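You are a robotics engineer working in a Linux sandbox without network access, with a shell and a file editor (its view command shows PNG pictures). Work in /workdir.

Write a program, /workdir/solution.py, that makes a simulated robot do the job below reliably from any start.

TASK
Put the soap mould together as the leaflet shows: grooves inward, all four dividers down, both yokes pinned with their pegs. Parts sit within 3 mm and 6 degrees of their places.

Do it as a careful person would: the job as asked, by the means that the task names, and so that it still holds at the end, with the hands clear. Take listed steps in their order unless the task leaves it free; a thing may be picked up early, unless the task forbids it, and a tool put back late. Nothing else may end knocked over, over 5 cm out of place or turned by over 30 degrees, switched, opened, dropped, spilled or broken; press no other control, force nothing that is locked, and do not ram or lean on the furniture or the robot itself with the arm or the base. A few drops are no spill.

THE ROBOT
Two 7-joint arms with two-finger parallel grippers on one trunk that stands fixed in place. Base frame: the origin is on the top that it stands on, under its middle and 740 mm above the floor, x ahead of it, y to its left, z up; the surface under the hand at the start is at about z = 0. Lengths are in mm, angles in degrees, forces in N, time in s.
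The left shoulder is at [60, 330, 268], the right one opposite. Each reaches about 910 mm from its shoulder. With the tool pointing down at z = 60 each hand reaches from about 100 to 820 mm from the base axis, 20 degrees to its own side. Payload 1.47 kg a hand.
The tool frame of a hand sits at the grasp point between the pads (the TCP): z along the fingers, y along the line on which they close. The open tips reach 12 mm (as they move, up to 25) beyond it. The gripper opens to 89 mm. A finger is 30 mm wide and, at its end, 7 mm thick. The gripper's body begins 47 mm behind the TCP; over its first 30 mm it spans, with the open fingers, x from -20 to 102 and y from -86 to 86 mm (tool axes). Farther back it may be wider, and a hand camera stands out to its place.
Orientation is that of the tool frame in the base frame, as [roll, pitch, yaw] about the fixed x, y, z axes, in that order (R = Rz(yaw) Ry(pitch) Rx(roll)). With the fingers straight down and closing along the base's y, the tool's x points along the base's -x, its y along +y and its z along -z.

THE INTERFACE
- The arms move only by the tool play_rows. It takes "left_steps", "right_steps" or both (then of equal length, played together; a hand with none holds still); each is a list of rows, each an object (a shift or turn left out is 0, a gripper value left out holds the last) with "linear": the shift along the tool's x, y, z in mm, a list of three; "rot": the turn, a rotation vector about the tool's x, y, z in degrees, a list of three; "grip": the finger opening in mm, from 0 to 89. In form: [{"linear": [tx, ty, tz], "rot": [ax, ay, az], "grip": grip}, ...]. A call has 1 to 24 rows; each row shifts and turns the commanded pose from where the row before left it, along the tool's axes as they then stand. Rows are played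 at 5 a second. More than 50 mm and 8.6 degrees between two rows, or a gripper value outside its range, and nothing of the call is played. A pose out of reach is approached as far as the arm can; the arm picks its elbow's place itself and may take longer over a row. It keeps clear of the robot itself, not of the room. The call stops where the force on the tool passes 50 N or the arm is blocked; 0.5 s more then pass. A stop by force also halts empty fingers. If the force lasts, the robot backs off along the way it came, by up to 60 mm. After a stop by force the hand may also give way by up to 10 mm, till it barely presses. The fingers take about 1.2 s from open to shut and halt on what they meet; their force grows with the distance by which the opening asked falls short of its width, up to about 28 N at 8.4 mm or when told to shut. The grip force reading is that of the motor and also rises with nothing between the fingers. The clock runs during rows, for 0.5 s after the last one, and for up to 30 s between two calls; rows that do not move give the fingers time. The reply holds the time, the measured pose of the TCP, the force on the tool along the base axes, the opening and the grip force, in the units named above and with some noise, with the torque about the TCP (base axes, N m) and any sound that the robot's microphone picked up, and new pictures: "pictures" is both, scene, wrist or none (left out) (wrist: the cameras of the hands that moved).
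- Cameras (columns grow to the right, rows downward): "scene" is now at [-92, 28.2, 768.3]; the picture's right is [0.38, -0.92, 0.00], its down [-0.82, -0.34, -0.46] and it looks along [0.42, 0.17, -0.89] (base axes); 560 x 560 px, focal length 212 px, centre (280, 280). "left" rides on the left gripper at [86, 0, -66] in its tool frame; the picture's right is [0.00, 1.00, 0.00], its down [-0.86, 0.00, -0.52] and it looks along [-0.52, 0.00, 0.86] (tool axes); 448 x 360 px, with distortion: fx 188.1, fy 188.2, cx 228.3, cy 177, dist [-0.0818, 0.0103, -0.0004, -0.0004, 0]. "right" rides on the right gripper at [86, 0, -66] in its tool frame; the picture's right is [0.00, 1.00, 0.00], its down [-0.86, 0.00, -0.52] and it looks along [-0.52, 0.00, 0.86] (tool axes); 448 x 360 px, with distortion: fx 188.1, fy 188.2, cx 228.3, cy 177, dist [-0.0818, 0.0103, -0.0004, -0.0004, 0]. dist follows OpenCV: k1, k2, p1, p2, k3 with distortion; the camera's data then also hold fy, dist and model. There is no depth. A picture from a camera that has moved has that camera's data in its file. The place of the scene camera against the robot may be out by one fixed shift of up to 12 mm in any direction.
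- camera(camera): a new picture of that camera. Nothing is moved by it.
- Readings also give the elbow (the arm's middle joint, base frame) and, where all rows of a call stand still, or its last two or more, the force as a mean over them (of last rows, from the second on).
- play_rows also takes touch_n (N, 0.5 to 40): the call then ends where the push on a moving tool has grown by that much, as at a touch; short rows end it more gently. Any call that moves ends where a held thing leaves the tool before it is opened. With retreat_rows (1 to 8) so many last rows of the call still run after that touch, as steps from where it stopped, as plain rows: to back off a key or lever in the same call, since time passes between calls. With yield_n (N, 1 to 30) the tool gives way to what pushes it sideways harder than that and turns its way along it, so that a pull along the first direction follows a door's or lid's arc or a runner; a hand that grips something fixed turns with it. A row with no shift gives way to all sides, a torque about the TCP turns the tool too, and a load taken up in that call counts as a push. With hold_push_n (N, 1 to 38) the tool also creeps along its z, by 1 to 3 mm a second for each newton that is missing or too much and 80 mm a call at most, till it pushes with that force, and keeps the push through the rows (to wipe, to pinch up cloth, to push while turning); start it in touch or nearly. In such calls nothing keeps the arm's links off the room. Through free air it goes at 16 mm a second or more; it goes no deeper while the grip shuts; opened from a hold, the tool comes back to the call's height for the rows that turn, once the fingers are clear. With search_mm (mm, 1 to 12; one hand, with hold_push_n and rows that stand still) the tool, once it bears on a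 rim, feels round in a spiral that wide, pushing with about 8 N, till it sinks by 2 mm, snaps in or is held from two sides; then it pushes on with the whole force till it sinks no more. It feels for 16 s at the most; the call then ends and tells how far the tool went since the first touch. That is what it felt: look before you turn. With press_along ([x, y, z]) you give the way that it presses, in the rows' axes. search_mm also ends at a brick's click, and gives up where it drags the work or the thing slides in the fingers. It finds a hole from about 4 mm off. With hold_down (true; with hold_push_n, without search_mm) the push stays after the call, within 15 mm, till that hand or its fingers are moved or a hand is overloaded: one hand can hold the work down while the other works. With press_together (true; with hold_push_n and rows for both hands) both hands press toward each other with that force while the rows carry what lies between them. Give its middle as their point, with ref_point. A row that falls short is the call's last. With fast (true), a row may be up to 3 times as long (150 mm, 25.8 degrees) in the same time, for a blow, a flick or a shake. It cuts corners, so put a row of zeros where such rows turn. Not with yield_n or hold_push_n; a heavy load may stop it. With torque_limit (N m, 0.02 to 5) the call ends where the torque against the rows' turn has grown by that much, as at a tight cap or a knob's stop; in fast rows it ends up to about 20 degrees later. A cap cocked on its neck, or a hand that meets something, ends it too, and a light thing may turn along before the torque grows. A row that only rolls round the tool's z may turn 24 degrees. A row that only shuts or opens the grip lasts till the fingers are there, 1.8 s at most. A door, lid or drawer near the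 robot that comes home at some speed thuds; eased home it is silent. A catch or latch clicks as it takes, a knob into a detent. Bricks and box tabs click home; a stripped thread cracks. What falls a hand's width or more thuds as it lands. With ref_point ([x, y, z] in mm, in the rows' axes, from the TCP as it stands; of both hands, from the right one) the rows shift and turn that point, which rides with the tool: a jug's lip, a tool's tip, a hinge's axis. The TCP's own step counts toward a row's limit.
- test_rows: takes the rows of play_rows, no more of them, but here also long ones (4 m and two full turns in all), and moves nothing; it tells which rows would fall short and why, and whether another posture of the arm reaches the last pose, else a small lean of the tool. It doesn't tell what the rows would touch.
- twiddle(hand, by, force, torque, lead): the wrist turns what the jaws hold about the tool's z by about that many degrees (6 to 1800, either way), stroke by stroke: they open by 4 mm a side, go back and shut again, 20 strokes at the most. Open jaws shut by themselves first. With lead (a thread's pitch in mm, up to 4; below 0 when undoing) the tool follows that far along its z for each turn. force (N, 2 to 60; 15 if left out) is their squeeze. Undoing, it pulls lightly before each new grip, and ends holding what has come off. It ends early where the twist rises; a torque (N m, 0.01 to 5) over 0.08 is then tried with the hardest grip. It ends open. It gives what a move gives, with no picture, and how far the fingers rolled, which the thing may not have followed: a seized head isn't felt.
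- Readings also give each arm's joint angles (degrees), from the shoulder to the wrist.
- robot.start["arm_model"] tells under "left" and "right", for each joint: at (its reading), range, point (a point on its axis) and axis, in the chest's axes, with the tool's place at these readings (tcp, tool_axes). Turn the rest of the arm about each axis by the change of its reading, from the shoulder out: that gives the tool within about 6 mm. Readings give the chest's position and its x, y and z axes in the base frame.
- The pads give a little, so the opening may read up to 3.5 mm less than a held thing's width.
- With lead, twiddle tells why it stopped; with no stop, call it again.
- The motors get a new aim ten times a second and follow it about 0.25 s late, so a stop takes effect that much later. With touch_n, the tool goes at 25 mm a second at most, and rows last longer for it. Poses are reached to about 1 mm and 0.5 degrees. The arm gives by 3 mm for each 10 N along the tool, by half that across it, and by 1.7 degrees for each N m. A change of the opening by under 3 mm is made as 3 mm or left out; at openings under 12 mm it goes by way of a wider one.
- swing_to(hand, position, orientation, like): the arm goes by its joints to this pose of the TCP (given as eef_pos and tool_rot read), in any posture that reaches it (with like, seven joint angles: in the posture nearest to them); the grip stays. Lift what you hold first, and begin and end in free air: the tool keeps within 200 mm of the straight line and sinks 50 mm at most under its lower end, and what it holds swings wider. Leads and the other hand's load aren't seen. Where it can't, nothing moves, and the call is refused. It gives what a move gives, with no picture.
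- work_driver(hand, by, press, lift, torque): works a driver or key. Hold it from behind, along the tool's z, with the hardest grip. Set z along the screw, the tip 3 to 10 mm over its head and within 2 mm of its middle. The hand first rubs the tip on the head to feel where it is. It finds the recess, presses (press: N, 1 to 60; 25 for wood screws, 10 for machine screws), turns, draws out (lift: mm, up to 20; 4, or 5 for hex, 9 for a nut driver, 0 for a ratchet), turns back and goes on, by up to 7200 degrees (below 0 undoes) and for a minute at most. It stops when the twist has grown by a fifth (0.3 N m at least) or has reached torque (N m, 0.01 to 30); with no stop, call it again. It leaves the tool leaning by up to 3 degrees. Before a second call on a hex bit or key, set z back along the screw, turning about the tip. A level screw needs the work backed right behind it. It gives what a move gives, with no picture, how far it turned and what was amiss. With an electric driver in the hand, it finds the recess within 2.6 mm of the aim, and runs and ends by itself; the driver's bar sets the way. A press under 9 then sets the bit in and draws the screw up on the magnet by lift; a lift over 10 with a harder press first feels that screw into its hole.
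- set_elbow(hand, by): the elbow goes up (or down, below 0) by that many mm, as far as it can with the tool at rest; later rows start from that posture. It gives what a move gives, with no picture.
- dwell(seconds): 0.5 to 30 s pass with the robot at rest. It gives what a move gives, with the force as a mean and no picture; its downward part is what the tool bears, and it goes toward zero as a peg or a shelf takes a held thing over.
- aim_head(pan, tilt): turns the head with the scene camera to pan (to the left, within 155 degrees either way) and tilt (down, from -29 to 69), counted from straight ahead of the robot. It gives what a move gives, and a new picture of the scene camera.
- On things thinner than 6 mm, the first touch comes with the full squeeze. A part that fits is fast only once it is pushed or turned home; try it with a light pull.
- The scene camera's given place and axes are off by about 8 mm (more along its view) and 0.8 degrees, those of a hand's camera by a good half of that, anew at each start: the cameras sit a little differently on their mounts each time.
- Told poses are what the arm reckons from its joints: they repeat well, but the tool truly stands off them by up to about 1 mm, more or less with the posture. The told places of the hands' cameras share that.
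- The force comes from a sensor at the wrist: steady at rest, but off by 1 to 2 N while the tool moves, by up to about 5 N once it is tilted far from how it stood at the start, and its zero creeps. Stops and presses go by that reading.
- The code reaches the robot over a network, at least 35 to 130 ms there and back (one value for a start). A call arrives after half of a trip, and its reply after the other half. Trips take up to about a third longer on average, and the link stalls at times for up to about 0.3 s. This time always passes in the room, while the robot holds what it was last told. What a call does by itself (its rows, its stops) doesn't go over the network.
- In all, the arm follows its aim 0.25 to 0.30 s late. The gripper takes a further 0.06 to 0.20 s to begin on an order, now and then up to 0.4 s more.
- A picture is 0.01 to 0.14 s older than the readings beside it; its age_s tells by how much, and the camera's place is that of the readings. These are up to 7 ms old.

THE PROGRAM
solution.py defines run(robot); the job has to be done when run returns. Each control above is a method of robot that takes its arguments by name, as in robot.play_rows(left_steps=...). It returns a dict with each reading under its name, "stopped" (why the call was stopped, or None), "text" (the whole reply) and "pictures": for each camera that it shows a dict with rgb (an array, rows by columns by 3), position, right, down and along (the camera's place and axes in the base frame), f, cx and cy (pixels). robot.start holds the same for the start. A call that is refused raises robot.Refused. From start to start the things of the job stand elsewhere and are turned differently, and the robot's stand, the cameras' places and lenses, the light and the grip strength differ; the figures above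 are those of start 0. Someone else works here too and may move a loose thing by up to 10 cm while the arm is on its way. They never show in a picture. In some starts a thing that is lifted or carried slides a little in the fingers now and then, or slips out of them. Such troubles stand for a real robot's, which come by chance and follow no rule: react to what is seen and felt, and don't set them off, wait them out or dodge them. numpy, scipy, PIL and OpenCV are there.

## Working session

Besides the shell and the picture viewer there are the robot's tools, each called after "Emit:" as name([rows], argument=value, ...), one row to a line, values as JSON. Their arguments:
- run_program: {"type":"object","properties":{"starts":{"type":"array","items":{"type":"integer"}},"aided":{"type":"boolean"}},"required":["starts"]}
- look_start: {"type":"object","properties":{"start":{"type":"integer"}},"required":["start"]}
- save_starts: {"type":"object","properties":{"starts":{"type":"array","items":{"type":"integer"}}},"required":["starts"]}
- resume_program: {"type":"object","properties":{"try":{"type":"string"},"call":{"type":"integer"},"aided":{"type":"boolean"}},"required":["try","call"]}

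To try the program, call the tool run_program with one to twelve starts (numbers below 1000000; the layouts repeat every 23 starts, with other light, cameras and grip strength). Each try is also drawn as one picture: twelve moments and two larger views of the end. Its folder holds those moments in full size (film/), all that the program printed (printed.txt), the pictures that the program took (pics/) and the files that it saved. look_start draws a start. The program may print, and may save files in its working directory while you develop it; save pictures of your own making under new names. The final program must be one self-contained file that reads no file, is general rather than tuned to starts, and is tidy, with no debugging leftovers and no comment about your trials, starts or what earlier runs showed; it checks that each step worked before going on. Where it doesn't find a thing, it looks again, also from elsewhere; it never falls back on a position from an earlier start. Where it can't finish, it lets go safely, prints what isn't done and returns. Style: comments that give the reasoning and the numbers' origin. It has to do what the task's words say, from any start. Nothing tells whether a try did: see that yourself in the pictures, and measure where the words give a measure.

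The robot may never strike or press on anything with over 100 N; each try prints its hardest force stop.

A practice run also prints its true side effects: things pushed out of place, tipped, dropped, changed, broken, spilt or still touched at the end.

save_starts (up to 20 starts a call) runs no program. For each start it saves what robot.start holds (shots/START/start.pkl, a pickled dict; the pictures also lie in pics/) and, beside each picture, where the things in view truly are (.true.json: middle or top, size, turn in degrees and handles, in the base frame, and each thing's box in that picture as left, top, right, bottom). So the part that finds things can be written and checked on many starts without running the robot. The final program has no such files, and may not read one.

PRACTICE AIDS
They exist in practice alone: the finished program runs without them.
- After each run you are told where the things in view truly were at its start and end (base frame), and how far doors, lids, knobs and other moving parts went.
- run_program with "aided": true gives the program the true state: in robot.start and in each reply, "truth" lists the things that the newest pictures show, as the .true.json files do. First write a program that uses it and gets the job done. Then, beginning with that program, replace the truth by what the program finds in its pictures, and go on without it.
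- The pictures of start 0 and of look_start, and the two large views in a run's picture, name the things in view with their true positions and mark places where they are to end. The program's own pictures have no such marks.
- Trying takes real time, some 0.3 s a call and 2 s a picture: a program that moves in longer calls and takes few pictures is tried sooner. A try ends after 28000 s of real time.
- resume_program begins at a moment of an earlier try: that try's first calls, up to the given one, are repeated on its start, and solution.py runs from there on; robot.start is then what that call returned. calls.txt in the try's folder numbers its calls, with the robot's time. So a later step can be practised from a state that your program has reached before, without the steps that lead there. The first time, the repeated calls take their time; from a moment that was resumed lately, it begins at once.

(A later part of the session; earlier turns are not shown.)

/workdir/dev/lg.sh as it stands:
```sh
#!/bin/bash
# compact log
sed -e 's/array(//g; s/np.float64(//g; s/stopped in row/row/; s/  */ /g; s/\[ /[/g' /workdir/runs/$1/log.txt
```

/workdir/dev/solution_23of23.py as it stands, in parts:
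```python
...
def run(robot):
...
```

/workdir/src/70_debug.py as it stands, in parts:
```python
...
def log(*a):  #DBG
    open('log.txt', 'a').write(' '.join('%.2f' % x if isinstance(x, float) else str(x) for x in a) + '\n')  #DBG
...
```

Emit:
run_program(starts=[200,201,202,203,204,205,206,207,208,209,210,211], aided=true)

```text
start 200: the program ran to its end; ended at 860 s after 465 calls; force stops 0; side effects: none; picture: runs/037_start200/film.png
truly, at the start (base frame, mm): mould base middle [296.0, 276.0, 10.0], turned 160.0 degrees; grooved side middle [234.0, 663.0, 33.0], turned 83.0 degrees; end block middle [309.0, 458.0, 28.0], turned 142.0 degrees; blue yoke middle [403.0, 811.0, 15.0], turned -43.0 degrees; locking peg middle [79.0, 97.0, 25.0], turned 127.0 degrees; grooved side middle [222.0, 6.0, 33.0], turned -87.0 degrees; end block middle [332.0, 610.0, 28.0], turned 149.0 degrees; blue yoke middle [136.0, 544.0, 15.0], turned 4.0 degrees; locking peg middle [508.0, 102.0, 25.0], turned 32.0 degrees; divider middle [351.0, 66.0, 42.0], turned -97.0 degrees; divider middle [345.0, 16.0, 42.0], turned -97.0 degrees; divider middle [339.0, -33.0, 42.0], turned -97.0 degrees; divider middle [333.0, -83.0, 42.0], turned -97.0 degrees; divider holder middle [338.0, -38.0, 9.0], turned -97.0 degrees; leaflet middle [611.0, 347.0, 133.0], turned -90.0 degrees
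truly, at the end (base frame, mm): mould base middle [299.0, 277.0, 10.0], turned 160.0 degrees; grooved side middle [314.0, 320.0, 44.0], turned -20.0 degrees; end block middle [201.0, 312.0, 48.0], turned 160.0 degrees; blue yoke middle [397.0, 240.0, 76.0], turned 160.0 degrees; locking peg middle [202.0, 312.0, 86.0], turned 166.0 degrees; grooved side middle [283.0, 234.0, 44.0], turned 160.0 degrees; end block middle [397.0, 241.0, 48.0], turned 160.0 degrees; blue yoke middle [202.0, 312.0, 76.0], turned -20.0 degrees; locking peg middle [397.0, 240.0, 86.0], turned 59.0 degrees; divider middle [243.0, 297.0, 58.0], turned 160.0 degrees; divider middle [280.0, 284.0, 58.0], turned 160.0 degrees; divider middle [354.0, 257.0, 58.0], turned 160.0 degrees; divider middle [317.0, 270.0, 58.0], turned 160.0 degrees; divider holder middle [338.0, -38.0, 9.0], turned -97.0 degrees; leaflet middle [611.0, 347.0, 133.0], turned -90.0 degrees
Trying again: the grooved side has slipped out of the fingers.
Trying again: the divider did not go down.
The mould is put together.

start 201: the program ran to its end; ended at 842 s after 477 calls; force stops 0; side effects: none; picture: runs/037_start201/film.png
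truly, at the start (base frame, mm): mould base middle [248.0, -118.0, 10.0], turned 1.0 degrees; grooved side middle [163.0, 149.0, 33.0], turned 91.0 degrees; end block middle [303.0, -329.0, 28.0], turned -66.0 degrees; blue yoke middle [332.0, 60.0, 15.0], turned 164.0 degrees; locking peg middle [351.0, -713.0, 25.0], turned -171.0 degrees; grooved side middle [202.0, -416.0, 33.0], turned -98.0 degrees; end block middle [233.0, 88.0, 28.0], turned 171.0 degrees; blue yoke middle [337.0, 213.0, 15.0], turned 117.0 degrees; locking peg middle [421.0, -519.0, 25.0], turned -12.0 degrees; divider middle [326.0, -407.0, 42.0], turned -89.0 degrees; divider middle [326.0, -457.0, 42.0], turned -89.0 degrees; divider middle [328.0, -557.0, 42.0], turned -89.0 degrees; leaflet middle [622.0, -311.0, 133.0], turned -89.0 degrees; divider holder middle [327.0, -512.0, 9.0], turned -89.0 degrees; soap pot middle [630.0, 290.0, 65.0], turned -82.0 degrees
truly, at the end (base frame, mm): mould base middle [255.0, -119.0, 10.0], turned 1.0 degrees; grooved side middle [257.0, -164.0, 44.0], turned -179.0 degrees; end block middle [152.0, -120.0, 48.0], turned 1.0 degrees; blue yoke middle [360.0, -117.0, 76.0], turned 1.0 degrees; locking peg middle [360.0, -117.0, 86.0], turned 11.0 degrees; grooved side middle [255.0, -73.0, 44.0], turned 1.0 degrees; end block middle [360.0, -116.0, 48.0], turned -179.0 degrees; blue yoke middle [152.0, -120.0, 76.0], turned 1.0 degrees; locking peg middle [152.0, -119.0, 86.0], turned 169.0 degrees; divider middle [198.0, -119.0, 58.0], turned -179.0 degrees; divider middle [314.0, -117.0, 58.0], turned -179.0 degrees; divider middle [236.0, -119.0, 58.0], turned -179.0 degrees; divider middle [275.0, -118.0, 58.0], turned -179.0 degrees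; leaflet middle [622.0, -311.0, 133.0], turned -89.0 degrees; divider holder middle [327.0, -512.0, 9.0], turned -89.0 degrees
Trying again: the end block has slipped out of the fingers.
Trying again: the divider has slipped out of the fingers.
Trying again: the divider did not go down.
The mould is put together.

start 202: the program ran to its end; ended at 734 s after 409 calls; force stops 0; side effects: none; picture: runs/037_start202/film.png
truly, at the start (base frame, mm): mould base middle [236.0, 213.0, 10.0], turned -103.0 degrees; grooved side middle [250.0, 565.0, 33.0], turned 88.0 degrees; end block middle [455.0, 240.0, 28.0], turned -175.0 degrees; blue yoke middle [341.0, 606.0, 15.0], turned -128.0 degrees; locking peg middle [457.0, -176.0, 25.0], turned 31.0 degrees; grooved side middle [174.0, -123.0, 33.0], turned -67.0 degrees; end block middle [374.0, 448.0, 28.0], turned 164.0 degrees; locking peg middle [462.0, 16.0, 25.0], turned -12.0 degrees; divider middle [367.0, -4.0, 42.0], turned -96.0 degrees; divider middle [362.0, -53.0, 42.0], turned -96.0 degrees; divider middle [356.0, -103.0, 42.0], turned -96.0 degrees; divider middle [351.0, -153.0, 42.0], turned -96.0 degrees; divider holder middle [356.0, -108.0, 9.0], turned -96.0 degrees; leaflet middle [627.0, 276.0, 133.0], turned -85.0 degrees; soap pot middle [630.0, 690.0, 65.0], turned -82.0 degrees
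truly, at the end (base frame, mm): mould base middle [239.0, 213.0, 10.0], turned -104.0 degrees; grooved side middle [283.0, 202.0, 44.0], turned -104.0 degrees; end block middle [214.0, 112.0, 48.0], turned -104.0 degrees; blue yoke middle [214.0, 112.0, 76.0], turned 76.0 degrees; locking peg middle [264.0, 313.0, 86.0], turned 17.0 degrees; grooved side middle [195.0, 224.0, 44.0], turned 76.0 degrees; end block middle [264.0, 314.0, 48.0], turned 76.0 degrees; blue yoke middle [264.0, 314.0, 76.0], turned -104.0 degrees; locking peg middle [214.0, 112.0, 86.0], turned 146.0 degrees; divider middle [235.0, 194.0, 58.0], turned -104.0 degrees; divider middle [225.0, 156.0, 58.0], turned -104.0 degrees; divider middle [253.0, 270.0, 58.0], turned -104.0 degrees; divider middle [243.0, 232.0, 58.0], turned -104.0 degrees; leaflet middle [627.0, 276.0, 133.0], turned -85.0 degrees
The mould is put together.

start 203: the program ran to its end; ended at 772 s after 429 calls; force stops 0; side effects: none; picture: runs/037_start203/film.png
truly, at the start (base frame, mm): mould base middle [170.0, -99.0, 10.0], turned 105.0 degrees; grooved side middle [298.0, 202.0, 33.0], turned 66.0 degrees; end block middle [48.0, 138.0, 28.0], turned -178.0 degrees; blue yoke middle [410.0, -27.0, 15.0], turned -83.0 degrees; locking peg middle [418.0, -540.0, 25.0], turned -80.0 degrees; grooved side middle [193.0, -426.0, 33.0], turned -109.0 degrees; end block middle [419.0, 127.0, 28.0], turned 179.0 degrees; blue yoke middle [380.0, 405.0, 15.0], turned -126.0 degrees; locking peg middle [329.0, -512.0, 25.0], turned -96.0 degrees; divider middle [363.0, -198.0, 42.0], turned -86.0 degrees; divider middle [366.0, -248.0, 42.0], turned -86.0 degrees; divider middle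 [369.0, -298.0, 42.0], turned -86.0 degrees; divider middle [372.0, -348.0, 42.0], turned -86.0 degrees; leaflet middle [609.0, -139.0, 133.0], turned -93.0 degrees; divider holder middle [369.0, -303.0, 9.0], turned -86.0 degrees
truly, at the end (base frame, mm): mould base middle [172.0, -100.0, 10.0], turned 104.0 degrees; grooved side middle [216.0, -88.0, 44.0], turned -76.0 degrees; end block middle [199.0, -200.0, 48.0], turned 104.0 degrees; blue yoke middle [198.0, -200.0, 76.0], turned -76.0 degrees; locking peg middle [199.0, -200.0, 86.0], turned -51.0 degrees; grooved side middle [128.0, -111.0, 44.0], turned 104.0 degrees; end block middle [146.0, 1.0, 48.0], turned -76.0 degrees; blue yoke middle [146.0, 1.0, 76.0], turned -76.0 degrees; locking peg middle [147.0, 1.0, 86.0], turned -67.0 degrees; divider middle [167.0, -81.0, 58.0], turned -76.0 degrees; divider middle [176.0, -119.0, 58.0], turned -76.0 degrees; divider middle [157.0, -43.0, 58.0], turned -76.0 degrees; divider middle [186.0, -156.0, 58.0], turned -76.0 degrees; soap pot middle [630.0, 390.0, 65.0], turned -82.0 degrees; divider holder middle [369.0, -303.0, 9.0], turned -86.0 degrees
The mould is put together.

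start 204: the program ran to its end; ended at 1002 s after 509 calls; force stops 0; side effects: none; picture: runs/037_start204/film.png
truly, at the start (base frame, mm): mould base middle [337.0, 6.0, 10.0], turned -117.0 degrees; grooved side middle [236.0, 367.0, 33.0], turned 86.0 degrees; end block middle [337.0, 314.0, 28.0], turned -94.0 degrees; blue yoke middle [99.0, 147.0, 15.0], turned -147.0 degrees; locking peg middle [161.0, -343.0, 9.0], turned 94.0 degrees; grooved side middle [231.0, -360.0, 33.0], turned -98.0 degrees; end block middle [320.0, 231.0, 28.0], turned 89.0 degrees; blue yoke middle [360.0, 426.0, 15.0], turned 88.0 degrees; locking peg middle [416.0, -432.0, 25.0], turned -103.0 degrees; divider middle [338.0, -202.0, 42.0], turned -88.0 degrees; divider middle [339.0, -252.0, 42.0], turned -88.0 degrees; divider middle [341.0, -302.0, 42.0], turned -88.0 degrees; divider middle [343.0, -352.0, 42.0], turned -88.0 degrees; divider holder middle [341.0, -307.0, 9.0], turned -88.0 degrees; leaflet middle [601.0, 90.0, 133.0], turned -87.0 degrees
truly, at the end (base frame, mm): mould base middle [336.0, 6.0, 10.0], turned -117.0 degrees; grooved side middle [376.0, -15.0, 44.0], turned -117.0 degrees; end block middle [289.0, -87.0, 48.0], turned -117.0 degrees; blue yoke middle [289.0, -87.0, 76.0], turned -117.0 degrees; locking peg middle [289.0, -87.0, 86.0], turned 147.0 degrees; grooved side middle [295.0, 27.0, 44.0], turned 63.0 degrees; end block middle [383.0, 99.0, 48.0], turned 62.0 degrees; blue yoke middle [383.0, 99.0, 76.0], turned 63.0 degrees; locking peg middle [383.0, 99.0, 86.0], turned 65.0 degrees; divider middle [327.0, -11.0, 58.0], turned -117.0 degrees; divider middle [363.0, 58.0, 58.0], turned -117.0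 degrees; divider middle [309.0, -46.0, 58.0], turned -117.0 degrees; divider middle [344.0, 23.0, 58.0], turned 62.0 degrees; divider holder middle [341.0, -307.0, 9.0], turned -88.0 degrees; leaflet middle [601.0, 90.0, 133.0], turned -87.0 degrees
Trying again: the end block has slipped out of the fingers.
Trying again: the end block has slipped out of the fingers.
The mould is put together.

start 205: the program ran to its end; ended at 781 s after 428 calls; force stops 0; side effects: none; picture: runs/037_start205/film.png
truly, at the start (base frame, mm): mould base middle [243.0, 233.0, 10.0], turned -81.0 degrees; grooved side middle [234.0, 588.0, 33.0], turned 90.0 degrees; end block middle [387.0, 268.0, 28.0], turned 38.0 degrees; blue yoke middle [287.0, 623.0, 15.0], turned -11.0 degrees; locking peg middle [413.0, -53.0, 25.0], turned -77.0 degrees; grooved side middle [116.0, -72.0, 33.0], turned -108.0 degrees; end block middle [457.0, 379.0, 28.0], turned -20.0 degrees; blue yoke middle [410.0, 524.0, 15.0], turned -49.0 degrees; locking peg middle [513.0, -192.0, 25.0], turned 41.0 degrees; divider middle [334.0, 10.0, 42.0], turned -96.0 degrees; divider middle [329.0, -40.0, 42.0], turned -96.0 degrees; divider middle [324.0, -90.0, 42.0], turned -96.0 degrees; divider middle [318.0, -139.0, 42.0], turned -96.0 degrees; divider holder middle [323.0, -95.0, 9.0], turned -96.0 degrees; leaflet middle [625.0, 193.0, 133.0], turned -84.0 degrees; soap pot middle [630.0, 690.0, 65.0], turned -82.0 degrees
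truly, at the end (base frame, mm): mould base middle [245.0, 232.0, 10.0], turned -81.0 degrees; grooved side middle [290.0, 238.0, 44.0], turned -81.0 degrees; end block middle [229.0, 334.0, 48.0], turned 99.0 degrees; blue yoke middle [229.0, 334.0, 76.0], turned 99.0 degrees; locking peg middle [230.0, 334.0, 86.0], turned 112.0 degrees; grooved side middle [200.0, 224.0, 44.0], turned 99.0 degrees; end block middle [262.0, 129.0, 48.0], turned 99.0 degrees; blue yoke middle [262.0, 129.0, 76.0], turned -81.0 degrees; locking peg middle [262.0, 129.0, 86.0], turned 112.0 degrees; divider middle [236.0, 288.0, 58.0], turned -81.0 degrees; divider middle [242.0, 250.0, 58.0], turned -82.0 degrees; divider middle [249.0, 212.0, 58.0], turned -82.0 degrees; divider middle [254.0, 173.0, 58.0], turned 99.0 degrees; divider holder middle [323.0, -95.0, 9.0], turned -96.0 degrees; leaflet middle [625.0, 193.0, 133.0], turned -84.0 degrees
Trying again: the fingers did not get hold of the yoke.
The mould is put together.

start 206: the program ran to its end; ended at 802 s after 424 calls; force stops 0; side effects: none; picture: runs/037_start206/film.png
truly, at the start (base frame, mm): mould base middle [181.0, 55.0, 10.0], turned -95.0 degrees; grooved side middle [187.0, 414.0, 33.0], turned 103.0 degrees; end block middle [343.0, 336.0, 28.0], turned -116.0 degrees; blue yoke middle [416.0, 436.0, 15.0], turned -113.0 degrees; locking peg middle [206.0, -279.0, 25.0], turned 121.0 degrees; grooved side middle [266.0, -286.0, 33.0], turned -88.0 degrees; end block middle [343.0, -5.0, 28.0], turned 26.0 degrees; blue yoke middle [380.0, 232.0, 15.0], turned -62.0 degrees; locking peg middle [505.0, -304.0, 25.0], turned 137.0 degrees; divider middle [404.0, -113.0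, 42.0], turned -98.0 degrees; divider middle [397.0, -163.0, 42.0], turned -98.0 degrees; divider middle [390.0, -212.0, 42.0], turned -98.0 degrees; divider middle [383.0, -262.0, 42.0], turned -98.0 degrees; divider holder middle [389.0, -217.0, 9.0], turned -98.0 degrees; leaflet middle [629.0, 63.0, 133.0], turned -94.0 degrees
truly, at the end (base frame, mm): mould base middle [183.0, 49.0, 10.0], turned -94.0 degrees; grooved side middle [138.0, 52.0, 44.0], turned 85.0 degrees; end block middle [192.0, 152.0, 48.0], turned -94.0 degrees; blue yoke middle [192.0, 152.0, 76.0], turned -95.0 degrees; locking peg middle [192.0, 152.0, 86.0], turned 100.0 degrees; grooved side middle [229.0, 45.0, 44.0], turned -94.0 degrees; end block middle [176.0, -55.0, 48.0], turned -94.0 degrees; blue yoke middle [175.0, -55.0, 76.0], turned -94.0 degrees; locking peg middle [176.0, -55.0, 86.0], turned 148.0 degrees; divider middle [182.0, 29.0, 58.0], turned -94.0 degrees; divider middle [185.0, 68.0, 58.0], turned -94.0 degrees; divider middle [188.0, 107.0, 58.0], turned 86.0 degrees; divider middle [178.0, -10.0, 58.0], turned -94.0 degrees; divider holder middle [389.0, -218.0, 9.0], turned -98.0 degrees
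The mould is put together.

start 207: the program ran to its end; ended at 771 s after 415 calls; force stops 0; side effects: none; picture: runs/037_start207/film.png
truly, at the start (base frame, mm): mould base middle [322.0, 222.0, 10.0], turned -77.0 degrees; grooved side middle [242.0, 544.0, 33.0], turned 92.0 degrees; end block middle [163.0, 220.0, 28.0], turned 12.0 degrees; blue yoke middle [147.0, 499.0, 15.0], turned 146.0 degrees; locking peg middle [291.0, 26.0, 25.0], turned -107.0 degrees; grooved side middle [141.0, -55.0, 33.0], turned -92.0 degrees; end block middle [423.0, 469.0, 28.0], turned 1.0 degrees; blue yoke middle [346.0, 574.0, 15.0], turned -162.0 degrees; locking peg middle [470.0, -63.0, 25.0], turned -29.0 degrees; divider middle [337.0, -49.0, 42.0], turned -81.0 degrees; divider middle [344.0, -98.0, 42.0], turned -81.0 degrees; divider middle [352.0, -147.0, 42.0], turned -81.0 degrees; divider middle [360.0, -197.0, 42.0], turned -81.0 degrees; leaflet middle [599.0, 236.0, 133.0], turned -85.0 degrees; divider holder middle [353.0, -152.0, 9.0], turned -81.0 degrees; soap pot middle [630.0, 690.0, 65.0], turned -82.0 degrees
truly, at the end (base frame, mm): mould base middle [325.0, 222.0, 10.0], turned -77.0 degrees; grooved side middle [370.0, 232.0, 44.0], turned -77.0 degrees; end block middle [303.0, 324.0, 48.0], turned 103.0 degrees; blue yoke middle [303.0, 324.0, 76.0], turned 103.0 degrees; locking peg middle [303.0, 324.0, 86.0], turned 5.0 degrees; grooved side middle [281.0, 212.0, 44.0], turned 103.0 degrees; end block middle [349.0, 120.0, 48.0], turned -78.0 degrees; blue yoke middle [348.0, 120.0, 76.0], turned 103.0 degrees; locking peg middle [349.0, 120.0, 86.0], turned 72.0 degrees; divider middle [329.0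, 203.0, 58.0], turned -77.0 degrees; divider middle [321.0, 241.0, 58.0], turned -78.0 degrees; divider middle [339.0, 165.0, 58.0], turned -78.0 degrees; divider middle [312.0, 279.0, 58.0], turned -78.0 degrees; leaflet middle [599.0, 236.0, 133.0], turned -85.0 degrees; divider holder middle [353.0, -152.0, 9.0], turned -81.0 degrees
The mould is put together.

start 208: the program ran to its end; ended at 806 s after 439 calls; force stops 0; side effects: none; picture: runs/037_start208/film.png
truly, at the start (base frame, mm): mould base middle [231.0, -117.0, 10.0], turned -176.0 degrees; grooved side middle [282.0, 299.0, 33.0], turned 79.0 degrees; end block middle [401.0, 275.0, 28.0], turned 105.0 degrees; blue yoke middle [432.0, 124.0, 15.0], turned 3.0 degrees; locking peg middle [163.0, -461.0, 25.0], turned 160.0 degrees; grooved side middle [247.0, -408.0, 33.0], turned -90.0 degrees; end block middle [165.0, 137.0, 28.0], turned -86.0 degrees; blue yoke middle [460.0, 420.0, 15.0], turned -25.0 degrees; locking peg middle [499.0, -363.0, 25.0], turned 5.0 degrees; divider middle [350.0, -299.0, 42.0], turned -89.0 degrees; divider middle [350.0, -349.0, 42.0], turned -89.0 degrees; divider middle [351.0, -399.0, 42.0], turned -89.0 degrees; divider middle [351.0, -449.0, 42.0], turned -89.0 degrees; leaflet middle [606.0, -106.0, 133.0], turned -94.0 degrees; divider holder middle [351.0, -404.0, 9.0], turned -89.0 degrees
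truly, at the end (base frame, mm): mould base middle [233.0, -114.0, 10.0], turned -176.0 degrees; grooved side middle [230.0, -69.0, 44.0], turned 4.0 degrees; end block middle [337.0, -107.0, 48.0], turned 4.0 degrees; blue yoke middle [337.0, -108.0, 76.0], turned 4.0 degrees; locking peg middle [129.0, -120.0, 86.0], turned -113.0 degrees; grooved side middle [236.0, -160.0, 44.0], turned -176.0 degrees; end block middle [129.0, -120.0, 48.0], turned -176.0 degrees; blue yoke middle [129.0, -120.0, 76.0], turned 5.0 degrees; locking peg middle [337.0, -107.0, 86.0], turned -143.0 degrees; divider middle [291.0, -110.0, 58.0], turned -176.0 degrees; divider middle [175.0, -117.0, 58.0], turned 4.0 degrees; divider middle [214.0, -115.0, 58.0], turned 4.0 degrees; divider middle [252.0, -112.0, 58.0], turned 4.0 degrees; leaflet middle [606.0, -106.0, 133.0], turned -94.0 degrees; divider holder middle [351.0, -404.0, 9.0], turned -89.0 degrees
Trying again: the grooved side has slipped out of the fingers.
The mould is put together.

start 209: the program ran to its end; ended at 753 s after 423 calls; force stops 0; side effects: none; picture: runs/037_start209/film.png
truly, at the start (base frame, mm): mould base middle [240.0, 16.0, 10.0], turned -89.0 degrees; grooved side middle [249.0, 366.0, 33.0], turned 96.0 degrees; end block middle [36.0, 216.0, 28.0], turned -170.0 degrees; blue yoke middle [449.0, 241.0, 15.0], turned 57.0 degrees; grooved side middle [176.0, -308.0, 33.0], turned -80.0 degrees; end block middle [391.0, 131.0, 28.0], turned 59.0 degrees; blue yoke middle [291.0, 548.0, 15.0], turned 77.0 degrees; divider middle [442.0, -122.0, 42.0], turned -100.0 degrees; divider middle [434.0, -171.0, 42.0], turned -100.0 degrees; divider middle [426.0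, -220.0, 42.0], turned -100.0 degrees; divider middle [417.0, -270.0, 42.0], turned -100.0 degrees; divider holder middle [425.0, -225.0, 9.0], turned -100.0 degrees; leaflet middle [634.0, -77.0, 133.0], turned -95.0 degrees; soap pot middle [630.0, 490.0, 65.0], turned -82.0 degrees
truly, at the end (base frame, mm): mould base middle [240.0, 10.0, 10.0], turned -88.0 degrees; grooved side middle [286.0, 12.0, 44.0], turned -88.0 degrees; end block middle [237.0, 114.0, 48.0], turned -88.0 degrees; blue yoke middle [244.0, -94.0, 76.0], turned -88.0 degrees; locking peg middle [238.0, 114.0, 86.0], turned 174.0 degrees; grooved side middle [195.0, 9.0, 44.0], turned 92.0 degrees; end block middle [244.0, -94.0, 48.0], turned 92.0 degrees; blue yoke middle [238.0, 114.0, 76.0], turned 92.0 degrees; locking peg middle [244.0, -94.0, 86.0], turned 160.0 degrees; divider middle [239.0, 30.0, 58.0], turned -88.0 degrees; divider middle [242.0, -48.0, 58.0], turned -88.0 degrees; divider middle [239.0, 69.0, 58.0], turned 92.0 degrees; divider middle [240.0, -9.0, 58.0], turned -88.0 degrees; divider holder middle [425.0, -225.0, 9.0], turned -100.0 degrees; soap pot middle [630.0, 490.0, 65.0], turned -82.0 degrees
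The mould is put together.

start 210: the program ran to its end; ended at 803 s after 423 calls; force stops 0; side effects: none; picture: runs/037_start210/film.png
truly, at the start (base frame, mm): mould base middle [287.0, 132.0, 10.0], turned -90.0 degrees; grooved side middle [237.0, 452.0, 33.0], turned 98.0 degrees; end block middle [154.0, 127.0, 28.0], turned 42.0 degrees; blue yoke middle [415.0, 397.0, 15.0], turned 106.0 degrees; locking peg middle [205.0, -253.0, 25.0], turned 168.0 degrees; grooved side middle [127.0, -116.0, 33.0], turned -70.0 degrees; end block middle [405.0, 262.0, 28.0], turned -169.0 degrees; blue yoke middle [413.0, 527.0, 15.0], turned 93.0 degrees; locking peg middle [443.0, -261.0, 25.0], turned -174.0 degrees; divider middle [336.0, -102.0, 42.0], turned -92.0 degrees; divider middle [334.0, -152.0, 42.0], turned -92.0 degrees; divider middle [332.0, -202.0, 42.0], turned -92.0 degrees; divider middle [330.0, -252.0, 42.0], turned -92.0 degrees; leaflet middle [619.0, 178.0, 133.0], turned -92.0 degrees; divider holder middle [332.0, -207.0, 9.0], turned -92.0 degrees; soap pot middle [630.0, 590.0, 65.0], turned -82.0 degrees
truly, at the end (base frame, mm): mould base middle [290.0, 131.0, 10.0], turned -91.0 degrees; grooved side middle [335.0, 130.0, 44.0], turned -91.0 degrees; end block middle [290.0, 235.0, 48.0], turned 89.0 degrees; blue yoke middle [288.0, 27.0, 76.0], turned 89.0 degrees; locking peg middle [290.0, 235.0, 86.0], turned 137.0 degrees; grooved side middle [244.0, 132.0, 44.0], turned 89.0 degrees; end block middle [288.0, 27.0, 48.0], turned -91.0 degrees; blue yoke middle [290.0, 235.0, 76.0], turned -91.0 degrees; locking peg middle [288.0, 27.0, 86.0], turned 4.0 degrees; divider middle [289.0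, 111.0, 58.0], turned -91.0 degrees; divider middle [290.0, 189.0, 58.0], turned -91.0 degrees; divider middle [289.0, 72.0, 58.0], turned -91.0 degrees; divider middle [289.0, 150.0, 58.0], turned -91.0 degrees; divider holder middle [332.0, -207.0, 9.0], turned -92.0 degrees; leaflet middle [619.0, 178.0, 133.0], turned -92.0 degrees
The mould is put together.

start 211: the program ran to its end; ended at 916 s after 486 calls; force stops 0; side effects: none; picture: runs/037_start211/film.png
truly, at the start (base frame, mm): mould base middle [242.0, 16.0, 10.0], turned -93.0 degrees; grooved side middle [250.0, 315.0, 33.0], turned 99.0 degrees; end block middle [358.0, -76.0, 28.0], turned -168.0 degrees; blue yoke middle [413.0, 153.0, 15.0], turned -36.0 degrees; locking peg middle [412.0, -185.0, 25.0], turned 9.0 degrees; grooved side middle [185.0, -329.0, 33.0], turned -84.0 degrees; end block middle [461.0, 276.0, 28.0], turned -178.0 degrees; blue yoke middle [357.0, 401.0, 15.0], turned -132.0 degrees; locking peg middle [441.0, -348.0, 25.0], turned -80.0 degrees; divider middle [329.0, -224.0, 42.0], turned -93.0 degrees; divider middle [327.0, -273.0, 42.0], turned -93.0 degrees; divider middle [325.0, -323.0, 42.0], turned -93.0 degrees; divider middle [323.0, -373.0, 42.0], turned -93.0 degrees; divider holder middle [325.0, -328.0, 9.0], turned -93.0 degrees; leaflet middle [629.0, 16.0, 133.0], turned -91.0 degrees
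truly, at the end (base frame, mm): mould base middle [246.0, 14.0, 10.0], turned -94.0 degrees; grooved side middle [291.0, 10.0, 44.0], turned -94.0 degrees; end block middle [253.0, 117.0, 48.0], turned -94.0 degrees; blue yoke middle [239.0, -91.0, 76.0], turned -94.0 degrees; locking peg middle [239.0, -91.0, 86.0], turned -25.0 degrees; grooved side middle [201.0, 17.0, 44.0], turned 86.0 degrees; end block middle [239.0, -90.0, 48.0], turned -94.0 degrees; blue yoke middle [253.0, 117.0, 76.0], turned -94.0 degrees; locking peg middle [253.0, 118.0, 86.0], turned 95.0 degrees; divider middle [247.0, 33.0, 58.0], turned -94.0 degrees; divider middle [242.0, -45.0, 58.0], turned -94.0 degrees; divider middle [245.0, -6.0, 58.0], turned 86.0 degrees; divider middle [250.0, 72.0, 58.0], turned -94.0 degrees; divider holder middle [325.0, -328.0, 9.0], turned -93.0 degrees
Trying again: the grooved side did not go down.
Trying again: the divider did not go down.
The mould is put together.
```

```bash
cd /workdir; for s in 211 200 201; do echo "== $s"; bash dev/lg.sh 037_start$s | grep -v NOWAY | grep -B11 -A6 'did not go down' | cut -c1-170; done; cat src/40_arm.py | sed -n '/def play/,$p'
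```

```text
== 211
 k001
grip 16.00 [0. -0.3 0.1] [-0.38 -0.16 0.2 -0.06 -0.07 0.1 ]
@113.1
plan grooved side 0.18 ('left', 'insert', [288.34, 15.55, 79.13]), [-0.01, -0.26, -0.97]), 87.05013114608816)) 0s
 regard 0.53 [0.34 -0. -12.16 0.03 -0.07 0.01]
 base 0.81 [0.05 -1.22 -0.01]
 k002
 regard 0.66 [0.21 0.17 -14.56 0.13 -0.28 -0.14]
 base 0.49 [0.04 0.1 -0.02]
 k003
 in 4 [-0.7 0.16 -0.41] [-0.51 -0.57 3.21 0.02 0.23 0.1 ]
TROUBLE the grooved side did not go down
@142.3
plan grooved side 26.77 ('left', 'put_down', [290.97, 318.32, 83.15]), [-0.13, 0.22, -0.97]), -59.83601633624774)) 2s
put [0.33 0.28 -1.95 -0.39 -0.3 0.02] [-0.3 0.4 0.9]
@161.7
 marks [16.06 -2.03 1.97 -14.51]
find grooved side 0.83 [291.22 319.61 0.22] 119.88 [0. -0. 1.] 4
--
grip 4.80 [0.8 0.3 0.1] [-0.1 -0.16 -0.4 0.02 0.01 -0.15]
@612.7
plan divider 1.21 ('right', 'insert', [244.67, -5.98, 96.69]), [0., -0., -1.]), -3.7309952356757035)) 0s
 regard 0.38 [0.03 -0.05 0.07 0.12 0.01 -0.01]
 base 0.85 [0.09 -0.08 0.02]
 k033
 regard 0.34 [0.05 -0.04 -0.35 0.03 0.02 -0.08]
 base 0.63 [-0.23 0.17 0.01]
 k034
 push 0.10
 down row 15 (r [0.6 -0.2 0.3] 7.04
TROUBLE the divider did not go down
@652.0
plan divider 1.35 ('right', 'insert', [244.81, -6.21, 95.21]), [0., 0., -1.]), 176.27272467772949)) 0s
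 regard 0.51 [-0.02 -0.02 -7.1 -0.08 -0.02 0.08]
 base 0.76 [0.48 0.12 -0.02]
 k035
 regard 0.56 [-0.03 -0.02 -7.19 -0.09 -0.03 0.04]
== 200
grip 4.80 [-0.8 -0.5 1.2] [0.03 0.21 0.46 -0.1 0.17 0.05]
@429.0
plan divider 0.59 ('left', 'insert', [317.17, 271.18, 97.17]), [-0., -0., -1.]), 69.88143919023734)) 0s
 regard 0.50 [-0.04 0.16 -3.33 -0.1 -0.04 0.02]
 base 0.86 [-0.2 -0.59 -0.01]
 k019
 regard 0.55 [0.02 0.17 -2.96 -0.08 -0. 0.04]
 base 0.64 [-0.34 0.05 0.03]
 k020
 push -0.10
 down row 15 (l [-1. -0.3 1.1] 8.11
TROUBLE the divider did not go down
@465.2
plan divider 0.59 ('left', 'insert', [316.57, 270.23, 100.19]), [0., 0., -1.]), -110.10268473152863)) 0s
 regard 0.51 [0.05 0.21 -9.98 -0.02 0.01 0.09]
 base 0.84 [0.59 0.5 0.03]
 k021
 regard 0.50 [0.01 0.08 -10.45 -0. -0.05 0.25]
== 201
grip 4.80 [0.3 -0.3 0.5] [0.17 0.07 -0.26 0.06 -0.01 0.04]
@568.1
plan divider 1.42 ('right', 'insert', [197.02, -119.13, 95.3 ]), [-0., 0., -1.]), -88.6246495124429)) 0s
 regard 0.54 [-0.09 0.04 -0.64 -0.18 -0.04 -0.13]
 base 0.94 [0.17 0.1 -0.13]
 k030
 regard 0.55 [-0.08 0.11 -0.63 -0.23 -0.03 -0.04]
 base 0.70 [0.24 0.05 0.07]
 k031
 push 0.10
 down row 15 (r [-0.1 -0.4 0.9] 7.38
TROUBLE the divider did not go down
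@605.8
plan divider 2.47 ('right', 'insert', [196.48, -119.25, 95.93]), [0., 0., -1.]), 91.29718723504472)) 0s
 regard 0.44 [-0.05 0.09 -5.36 -0.1 -0. 0.01]
 base 0.93 [0.32 -0.66 -0. ]
 k032
 regard 0.48 [-0.01 0.16 -7.46 -0.1 -0.03 0.13]
    def play(self, poses, grip=None, **options):
        """Play one row for each pose. Returns why the call was stopped, if it was."""
        for first in range(0, len(poses), 24):
            rows = []
            for T in poses[first:first + 24]:
                step = inv(self.aim) @ T
                rows.append({'linear': step[:3, 3].tolist(), 'rot': turn_of(step).tolist()})
                self.aim = T
            if grip is not None:
                rows[0]['grip'] = float(grip)
            stopped = self.note(self.robot.play_rows(**{self.name + '_steps': rows}, **options))
            if stopped:
                return stopped
        return None

    def follow(self, stops, step=30.0, turn=6.0, **options):
        """Go straight from pose to pose, in rows of at most this many mm and degrees."""
        poses = []
        for start, end in zip([self.aim, *stops], stops):
            way = offset(end, start)
            count = max(1, int(np.ceil(max(norm(way[:3]) / step, norm(way[3:]) / turn))))
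            poses += [moved(start, way * k / count) for k in range(1, count + 1)]
        return self.play(poses, **options)

    def move(self, T, step=30.0, **options):
        return self.follow([T], step, **options)

    def lift(self, by, step=30.0, **options):
        return self.move(shift(z=by) @ self.aim, step, **options)

    def back(self, by, step=30.0):
        """Draw the fingers out along the way that they point."""
        return self.move(self.aim @ shift(z=-by), step)

    def grip(self, opening):
        self.note(self.robot.play_rows(**{self.name + '_steps': [{'grip': float(opening)}]}))

    def look(self):
        """A picture, placed by the tool's reading, since it is by those readings that the hand is steered."""
        self.readings.update(self.robot.camera(camera=self.name))
        return View(self.readings['pictures'][self.name], self.camera, self.pose, self.opening)
```

```bash
cd /workdir && python - <<'E'
import glob,re,subprocess,os
n={}
for d in sorted(glob.glob('runs/0[23]*')):
    if not os.path.exists(d+'/log.txt'): continue
    L=subprocess.run(['bash','dev/lg.sh',os.path.basename(d)],capture_output=True,text=True).stdout.splitlines()
    shape=None
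    for i,l in enumerate(L):
        m=re.match(r'plan (grooved side|end block|divider|yoke|peg)',l)
        if m: shape=m.group(1)
        if l.startswith(' down') and shape:
            try: h=float(l.split()[-1])
            except: continue
            n[shape]=n.get(shape,0)+1
            if h>3.5 and shape!='grooved side':
                before=[x for x in L[max(0,i-6):i] if x.startswith(' regard')][-1:]
                after=[x for x in L[i+1:i+9] if x.startswith((' regard',' placed','put',' searched'))][:1]
                print(os.path.basename(d),shape,h,'|',before and before[0][8:34],'|',after and after[0][:75])
print(n)
E
grep -n "ENTRY" src/15_consts.py src/20_shapes.py src/55_grasps.py | head; sed -n '/^def seating_grasps/,/^def lifting/p' src/55_grasps.py
```

```text
022_start3 divider 6.87 | 0.51 [0.06 -0.32 -3.4 0.2  |  placed divider 0.90 [19.71 0.38 19.96] [-0.03 0.17 -0.12]
023_start1 end block 7.37 | 0.64 [-0.06 0.08 0.43 0.24 |  placed end block 0.75 [103.96 0.22 20. ] [-0.16 -0.24 -0.64]
023_start16 end block 7.98 | 0.56 [-0.08 0.28 0.57 -0.0 |  placed end block 0.67 [-103.91 -0.76 20.23] [0.08 0.26 0.41]
023_start16 divider 11.77 | 0.44 [-0.03 -0.25 1.26 0.1 |  regard 0.51 [-0.04 -0.11 1.4 0.16 -0.04 0.23]
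023_start16 divider 12.09 | 0.51 [-0.03 -0.3 1.34 0.2  | put [0.64 0.34 2.33 0.11 0.07 0.04] [0.3 0.5 0.5]
023_start16 divider 3.83 | 0.46 [0.05 -0.16 -0.76 0.1 |  placed divider 0.79 [-58.7 1.11 20.02] [-0.02 0.31 -0.45]
023_start16 yoke 5.94 | 0.66 [-0.01 -0.42 0.67 -0. |  placed yoke 0.75 [-104.43 1.15 61.11] [-0.12 0.24 -0.34]
023_start16 peg 4.19 | 0.37 [0.02 0.25 0.6 -0.03  |  placed peg 0.38 [-104.96 1.11 61.07] [-0.46 0.06 0. ]
023_start19 end block 10.39 | 0.50 [0.27 -0.11 -4.65 0.1 |  placed end block 0.42 [-104.24 -0.13 20.12] [0.04 0.07 -0.52]
023_start19 divider 11.75 | 0.53 [0.1 0.24 -3.78 -0.09 |  regard 0.51 [0.07 0.33 -4.17 0.12 0.05 0.17]
025_start19 peg 30.73 | 0.44 [-0.04 0.02 0.93 0.11 |  searched time: 1381.6
027_start16 divider 19.21 | 0.42 [0.03 -0.83 -0.54 -0. |  regard 0.47 [-0.03 -0.95 -0.19 -0.72 0.02 -1.15]
027_start16 divider 19.61 | 0.49 [-0.02 -1.01 -0.36 -0 | put [0.55 -0.48 19.74 -0.19 -0.24 0.12] [-0.2 -1.2 -0.1]
027_start16 peg 18.06 | 0.41 [-0.08 -0.01 -0.4 -0. |  searched time: 2283.7
027_start16 peg 14.16 | [] |  searched time: 2293.9
027_start17 divider 5.09 | 0.48 [0.12 -0.12 -4.31 0.0 |  placed divider 0.96 [-58.32 0.58 19.96] [-0.07 0.22 0.09] height -1.17
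027_start17 divider 3.95 | 0.48 [-0.03 0.09 0.84 -0.0 |  placed divider 0.94 [-19.47 0.54 20.01] [0.01 0.1 -0.1 ] height 0.41
027_start2 end block 10.9 | 0.59 [-0.23 0.1 0.46 -0.31 | put [0.19 -0.84 0.48 -0.08 0.1 0. ] [0.2 -0.3 -0.4]
027_start2 end block 11.76 | 0.60 [0.18 0.22 0.24 0.08  | put [0.26 0.95 0.19 -0.01 -0.12 0.14] [-1.8 -0.6 0.9]
027_start2 end block 13.33 | 0.67 [0.01 0.14 -0.05 -0.1 | put [0.09 0.07 0.25 0.14 0.13 -0.15] [0. -0.2 0.2]
027_start2 end block 12.11 | 0.63 [0.28 -0.06 0.9 -0.55 | put [-0.12 0.4 0.33 0.02 0.03 -0.13] [0. 0.2 0.7]
027_start21 end block 10.86 | 0.61 [0.08 0.55 0.6 -0.33  | put [0.4 0.59 0.52 -0.25 0.01 0.01] [-0.2 0.2 0.8]
027_start21 end block 11.0 | 0.49 [-0.04 0.25 0.53 0.07 | put [0.09 0.42 1.06 -0.08 0.08 0.09] [0. -0.7 0.6]
027_start21 end block 14.13 | 0.60 [-0.01 0.48 0.68 -0.2 | put [0.74 0.76 0.77 0.04 0.15 -0.26] [0.1 -0.2 0.8]
027_start21 end block 10.93 | 0.55 [-0.05 0.26 0.85 0.07 | put [-0.27 0.71 0.9 -0.03 -0.07 0.06] [-0.2 -0.6 0.9]
027_start21 end block 10.92 | 0.58 [-0.06 0.62 0.78 -0.1 | put [0.46 -0.23 0.58 -0.24 0.02 -0.19] [0.3 -0.3 0.9]
027_start21 end block 12.26 | 0.49 [0. 0.14 1.02 -0.38 - | put [0.53 -0.48 1.18 -0.18 0.2 -0.3 ] [0. -0.2 0.7]
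027_start21 end block 10.39 | 0.59 [-0.04 0.75 0.77 0.2  | put [0.65 0.7 0.76 0.04 -0.1 0.18] [0. -0.5 0.7]
027_start21 end block 10.72 | 0.52 [-0.08 0.19 1.04 0.02 | put [-0.15 0.08 1.29 -0.17 0.03 0.24] [-1. -0.1 1.3]
027_start21 end block 11.5 | 0.56 [-0.15 0.23 0.64 -0.2 | put [-0.16 0.05 0.94 -0.13 -0.08 -0.08] [-0.2 -0.4 1. ]
027_start21 end block 19.16 | 0.57 [-0.01 0.64 0.59 -0.1 | put [1.1 -0.31 1.29 -0.18 0.11 -0.1 ] [-0.2 0.2 1.1]
027_start5 divider 42.64 | 0.25 [-0.02 -0.38 -4. 0.43 |  regard 0.25 [0.01 -0.05 -2.01 0.29 -0. -0.22]
027_start6 end block 11.15 | 0.50 [0.17 -0.04 -0.13 0.2 | put [0.15 0.05 0.38 0.11 0.1 -0.06] [0.3 0.2 0.7]
027_start6 end block 12.18 | 0.43 [-0.01 0.07 0.61 -0.6 | put [1.1 -0.39 0.36 0.01 0.16 0.25] [0.8 0.5 0.6]
027_start6 end block 12.25 | 0.59 [0.08 -0.02 0.17 0.25 | put [-0.7 -0.11 0.13 0.13 0.04 -0.06] [0.5 0.6 0.3]
027_start6 end block 11.68 | 0.50 [-0.37 -0.13 1.03 0.0 | put [-0.98 -0.79 0.39 -0.05 -0.13 -0.05] [-0.6 -0.4 -0.5]
027_start8 end block 11.91 | 0.64 [0.25 0.05 1.08 -0.33 | put [0.24 0.37 1.32 -0.03 -0.09 0.08] [0. -0.6 0.3]
027_start8 end block 11.15 | 0.64 [-0.3 0.44 1.14 0.14  | put [0.02 -0.2 0.84 -0.06 -0.22 0.01] [-0.1 -0.4 0.6]
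027_start8 end block 12.47 | 0.54 [0.19 -0.1 1.37 -0.3  | put [0.77 0.2 1.08 0.1 0.05 -0.22] [0.2 1.3 0. ]
027_start8 end block 13.32 | 0.61 [0.27 -0.34 1.05 0.4  | put [1.62 0.06 1.39 -0.09 -0.13 0.16] [1.3 0.9 1.7]
027_start8 end block 11.96 | 0.60 [0.16 -0.19 0.72 0.1  | put [0.21 0.58 0.85 0. -0.1 -0.05] [0.1 1.8 0.6]
027_start8 end block 12.05 | 0.53 [-0.2 -0.08 0.12 0.13 | put [0.17 -0.02 0.34 0.22 -0.03 -0.01] [-0.1 1.4 0.6]
029_start36 peg 12.71 | 0.43 [-0.03 -0.08 0.49 -0. |  searched time: 644.0
030_start15 end block 33.01 | 0.63 [0.04 -0.77 -0.05 0.4 | put [0.18 0.25 13.17 -0.16 0.11 0.04] [0.4 -0.6 1.2]
030_start15 end block 33.41 | 0.67 [-0.05 0.38 0.19 -0.3 | put [-0.36 -0.01 13.85 -0. 0.02 -0.24] [-0.2 2. -0.1]
030_start15 end block 30.7 | 0.60 [0.12 0.37 0.44 -0.58 | put [-0.51 -0.21 11.82 0.09 -0.02 0.21] [0. -1.4 0.9]
030_start15 end block 33.34 | 0.61 [0.23 0.4 0.16 -0.44  | put [-0.37 0.25 13.8 0.01 0.16 -0.01] [0.9 -0.2 2.1]
030_start5 divider 7.83 | 0.47 [0.02 0.07 -9.7 -0.05 |  regard 0.52 [-0.02 0.06 -14.18 -0.12 -0.02 -0.15]
030_start5 divider 3.59 | 0.53 [-0.03 0.07 -14.01 -0 |  placed divider 0.88 [59. -0.18 20.02] [0.03 0.2 -0.05] height 1.96
031_start5 end block 4.39 | 0.38 [0.09 -0.06 -2.15 0.0 |  placed end block 0.89 [-103.63 0.5 20.06] [-0.01 0.28 0.23] height 2.45
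032_start2 divider 49.02 | 0.51 [0.04 -0.04 0.75 0.11 |  regard 0.53 [0.13 0.03 1. 0.12 0.03 -0.14]
032_start2 divider 45.6 | 0.54 [0.07 -0.04 1. 0.11 0 | put [0.28 -0.05 1.81 -0.18 0.16 -0.03] [0.1 0.2 0.7]
032_start2 divider 37.77 | 0.50 [-0.01 0.11 -0.88 0.1 |  regard 0.41 [0.01 0.1 -1.21 0.08 -0.01 0.01]
032_start2 divider 35.17 | 0.51 [-0.01 0.05 -0.05 0.  |  regard 0.50 [-0.03 -0.07 0.64 -0.17 -0.05 -0.12]
032_start2 divider 35.93 | 0.54 [-0.01 0.03 0.49 -0.3 | put [0.55 -0.66 0.51 -0.03 0.01 -0.15] [0. -0.2 0.6]
032_start2 divider 34.33 | 0.48 [-0.14 -0.04 1.33 0.0 | put [0.49 0.92 -0.32 0.17 0.13 0.11] [-2.4 -2.1 1.1]
032_start8 peg 27.26 | 0.37 [-0.11 0.47 -2. -0.14 |  searched time: 1225.1
032_start8 peg 20.26 | [] |  searched time: 1243.7
032_start8 peg 16.46 | [] |  searched time: 1254.9
032_start8 peg 7.53 | 0.18 [0. -0.05 -9.16 0.03  | put [0.8 -0.79 -9.11 -0.06 -0.09 0.1 ] [0.3 -0.8 0.2]
032_start8 peg 14.1 | 0.38 [-0.14 0.11 1.46 -0.0 |  searched time: 1495.7
032_start8 peg 11.3 | [] |  searched time: 1514.0
032_start8 peg 8.1 | [] |  regard 0.20 [-0.13 0.2 -7.76 -0.02 -0.04 -0. ]
032_start8 peg 29.03 | 0.37 [0.1 -0.18 0.48 -0.05 |  searched time: 1639.3
032_start8 peg 26.23 | [] |  searched time: 1653.6
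032_start8 peg 17.83 | [] |  searched time: 1672.0
032_start8 peg 24.66 | 0.30 [-0.06 0.03 0.03 0. - |  searched time: 1708.9
032_start8 peg 22.96 | [] |  searched time: 1726.2
032_start8 peg 11.76 | [] |  searched time: 1732.5
032_start8 peg 17.4 | 0.22 [0.04 -0.71 0.43 0.32 |  searched time: 2371.2
036_start101 peg 29.51 | 0.49 [0.02 -0.16 0.89 -0.0 |  searched time: 689.9
036_start101 peg 14.41 | [] |  searched time: 696.0
036_start113 end block 6.63 | 0.46 [0.25 -0.05 -3.37 -0. | put [0.59 -0.07 10.69 0.03 -0.13 -0.23] [-0.4 -0.2 0.1]
037_start200 divider 8.11 | 0.55 [0.02 0.17 -2.96 -0.0 |  regard 0.51 [0.05 0.21 -9.98 -0.02 0.01 0.09]
037_start201 end block 9.33 | 0.25 [0.05 -0.03 -12.07 0. | []
037_start201 divider 7.38 | 0.55 [-0.08 0.11 -0.63 -0. |  regard 0.44 [-0.05 0.09 -5.36 -0.1 -0. 0.01]
037_start208 peg 29.59 | 0.40 [-0.01 0.18 1.1 0.12  |  searched time: 779.9
037_start211 divider 7.04 | 0.34 [0.05 -0.04 -0.35 0.0 |  regard 0.51 [-0.02 -0.02 -7.1 -0.08 -0.02 0.08]
{'grooved side': 163, 'end block': 154, 'divider': 244, 'yoke': 113, 'peg': 132}
src/55_grasps.py:9:ENTRY = {SIDE: BASE_TOP - POCKET_FLOOR, END: RIM - BASE_TOP, DIVIDER: RIM - BASE_TOP, YOKE: YOKE_LEGS, PEG: PEG_SHANK}
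src/55_grasps.py:127:    return [pose(corner + (-end * x, -face * y, ENTRY[shape] - depth), (0, 0, yaw)) @ spin(y=end * pitch)
def seating_grasps(shape):
    """Ways to take a part from its top, across its thickness.

    Beside an arm's foot the hand has no room over the part's middle: it may then take it nearer
    an end, and lean in the part's plane.
    """
    found = []
    for twin, heading, lean, along in itertools.product(
            twins(shape), (0, 180) if shape is SIDE else (0,), (0, -15, 15, -30, 30), OFF_CENTRE[shape]):
        # The finger's lowest corner goes equally deep at any lean, and nearer the middle as it leans.
        corner = np.copysign(15, lean)
        T = (twin @ pose((along, 0, shape.size[2] - REACH[shape]), (0, 0, heading))
             @ shift(-corner * (1 - abs(lean) / 45)) @ spin(y=180 - lean) @ shift(-corner, 0, -tip_reach(WIDTH[shape])))
        camera = apply(T, (104, 0, -47))
        if shape.distance(camera[None])[0] > 10:
            found.append(Grasp((lean / 12) ** 2 + (12 * along / shape.size[0]) ** 2 / 2, T,
                               WIDTH[shape], WIDTH[shape] + 18, True))
    return sorted(found, key=lambda g: g.cost)


def lifting_grasps(part, others):
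```

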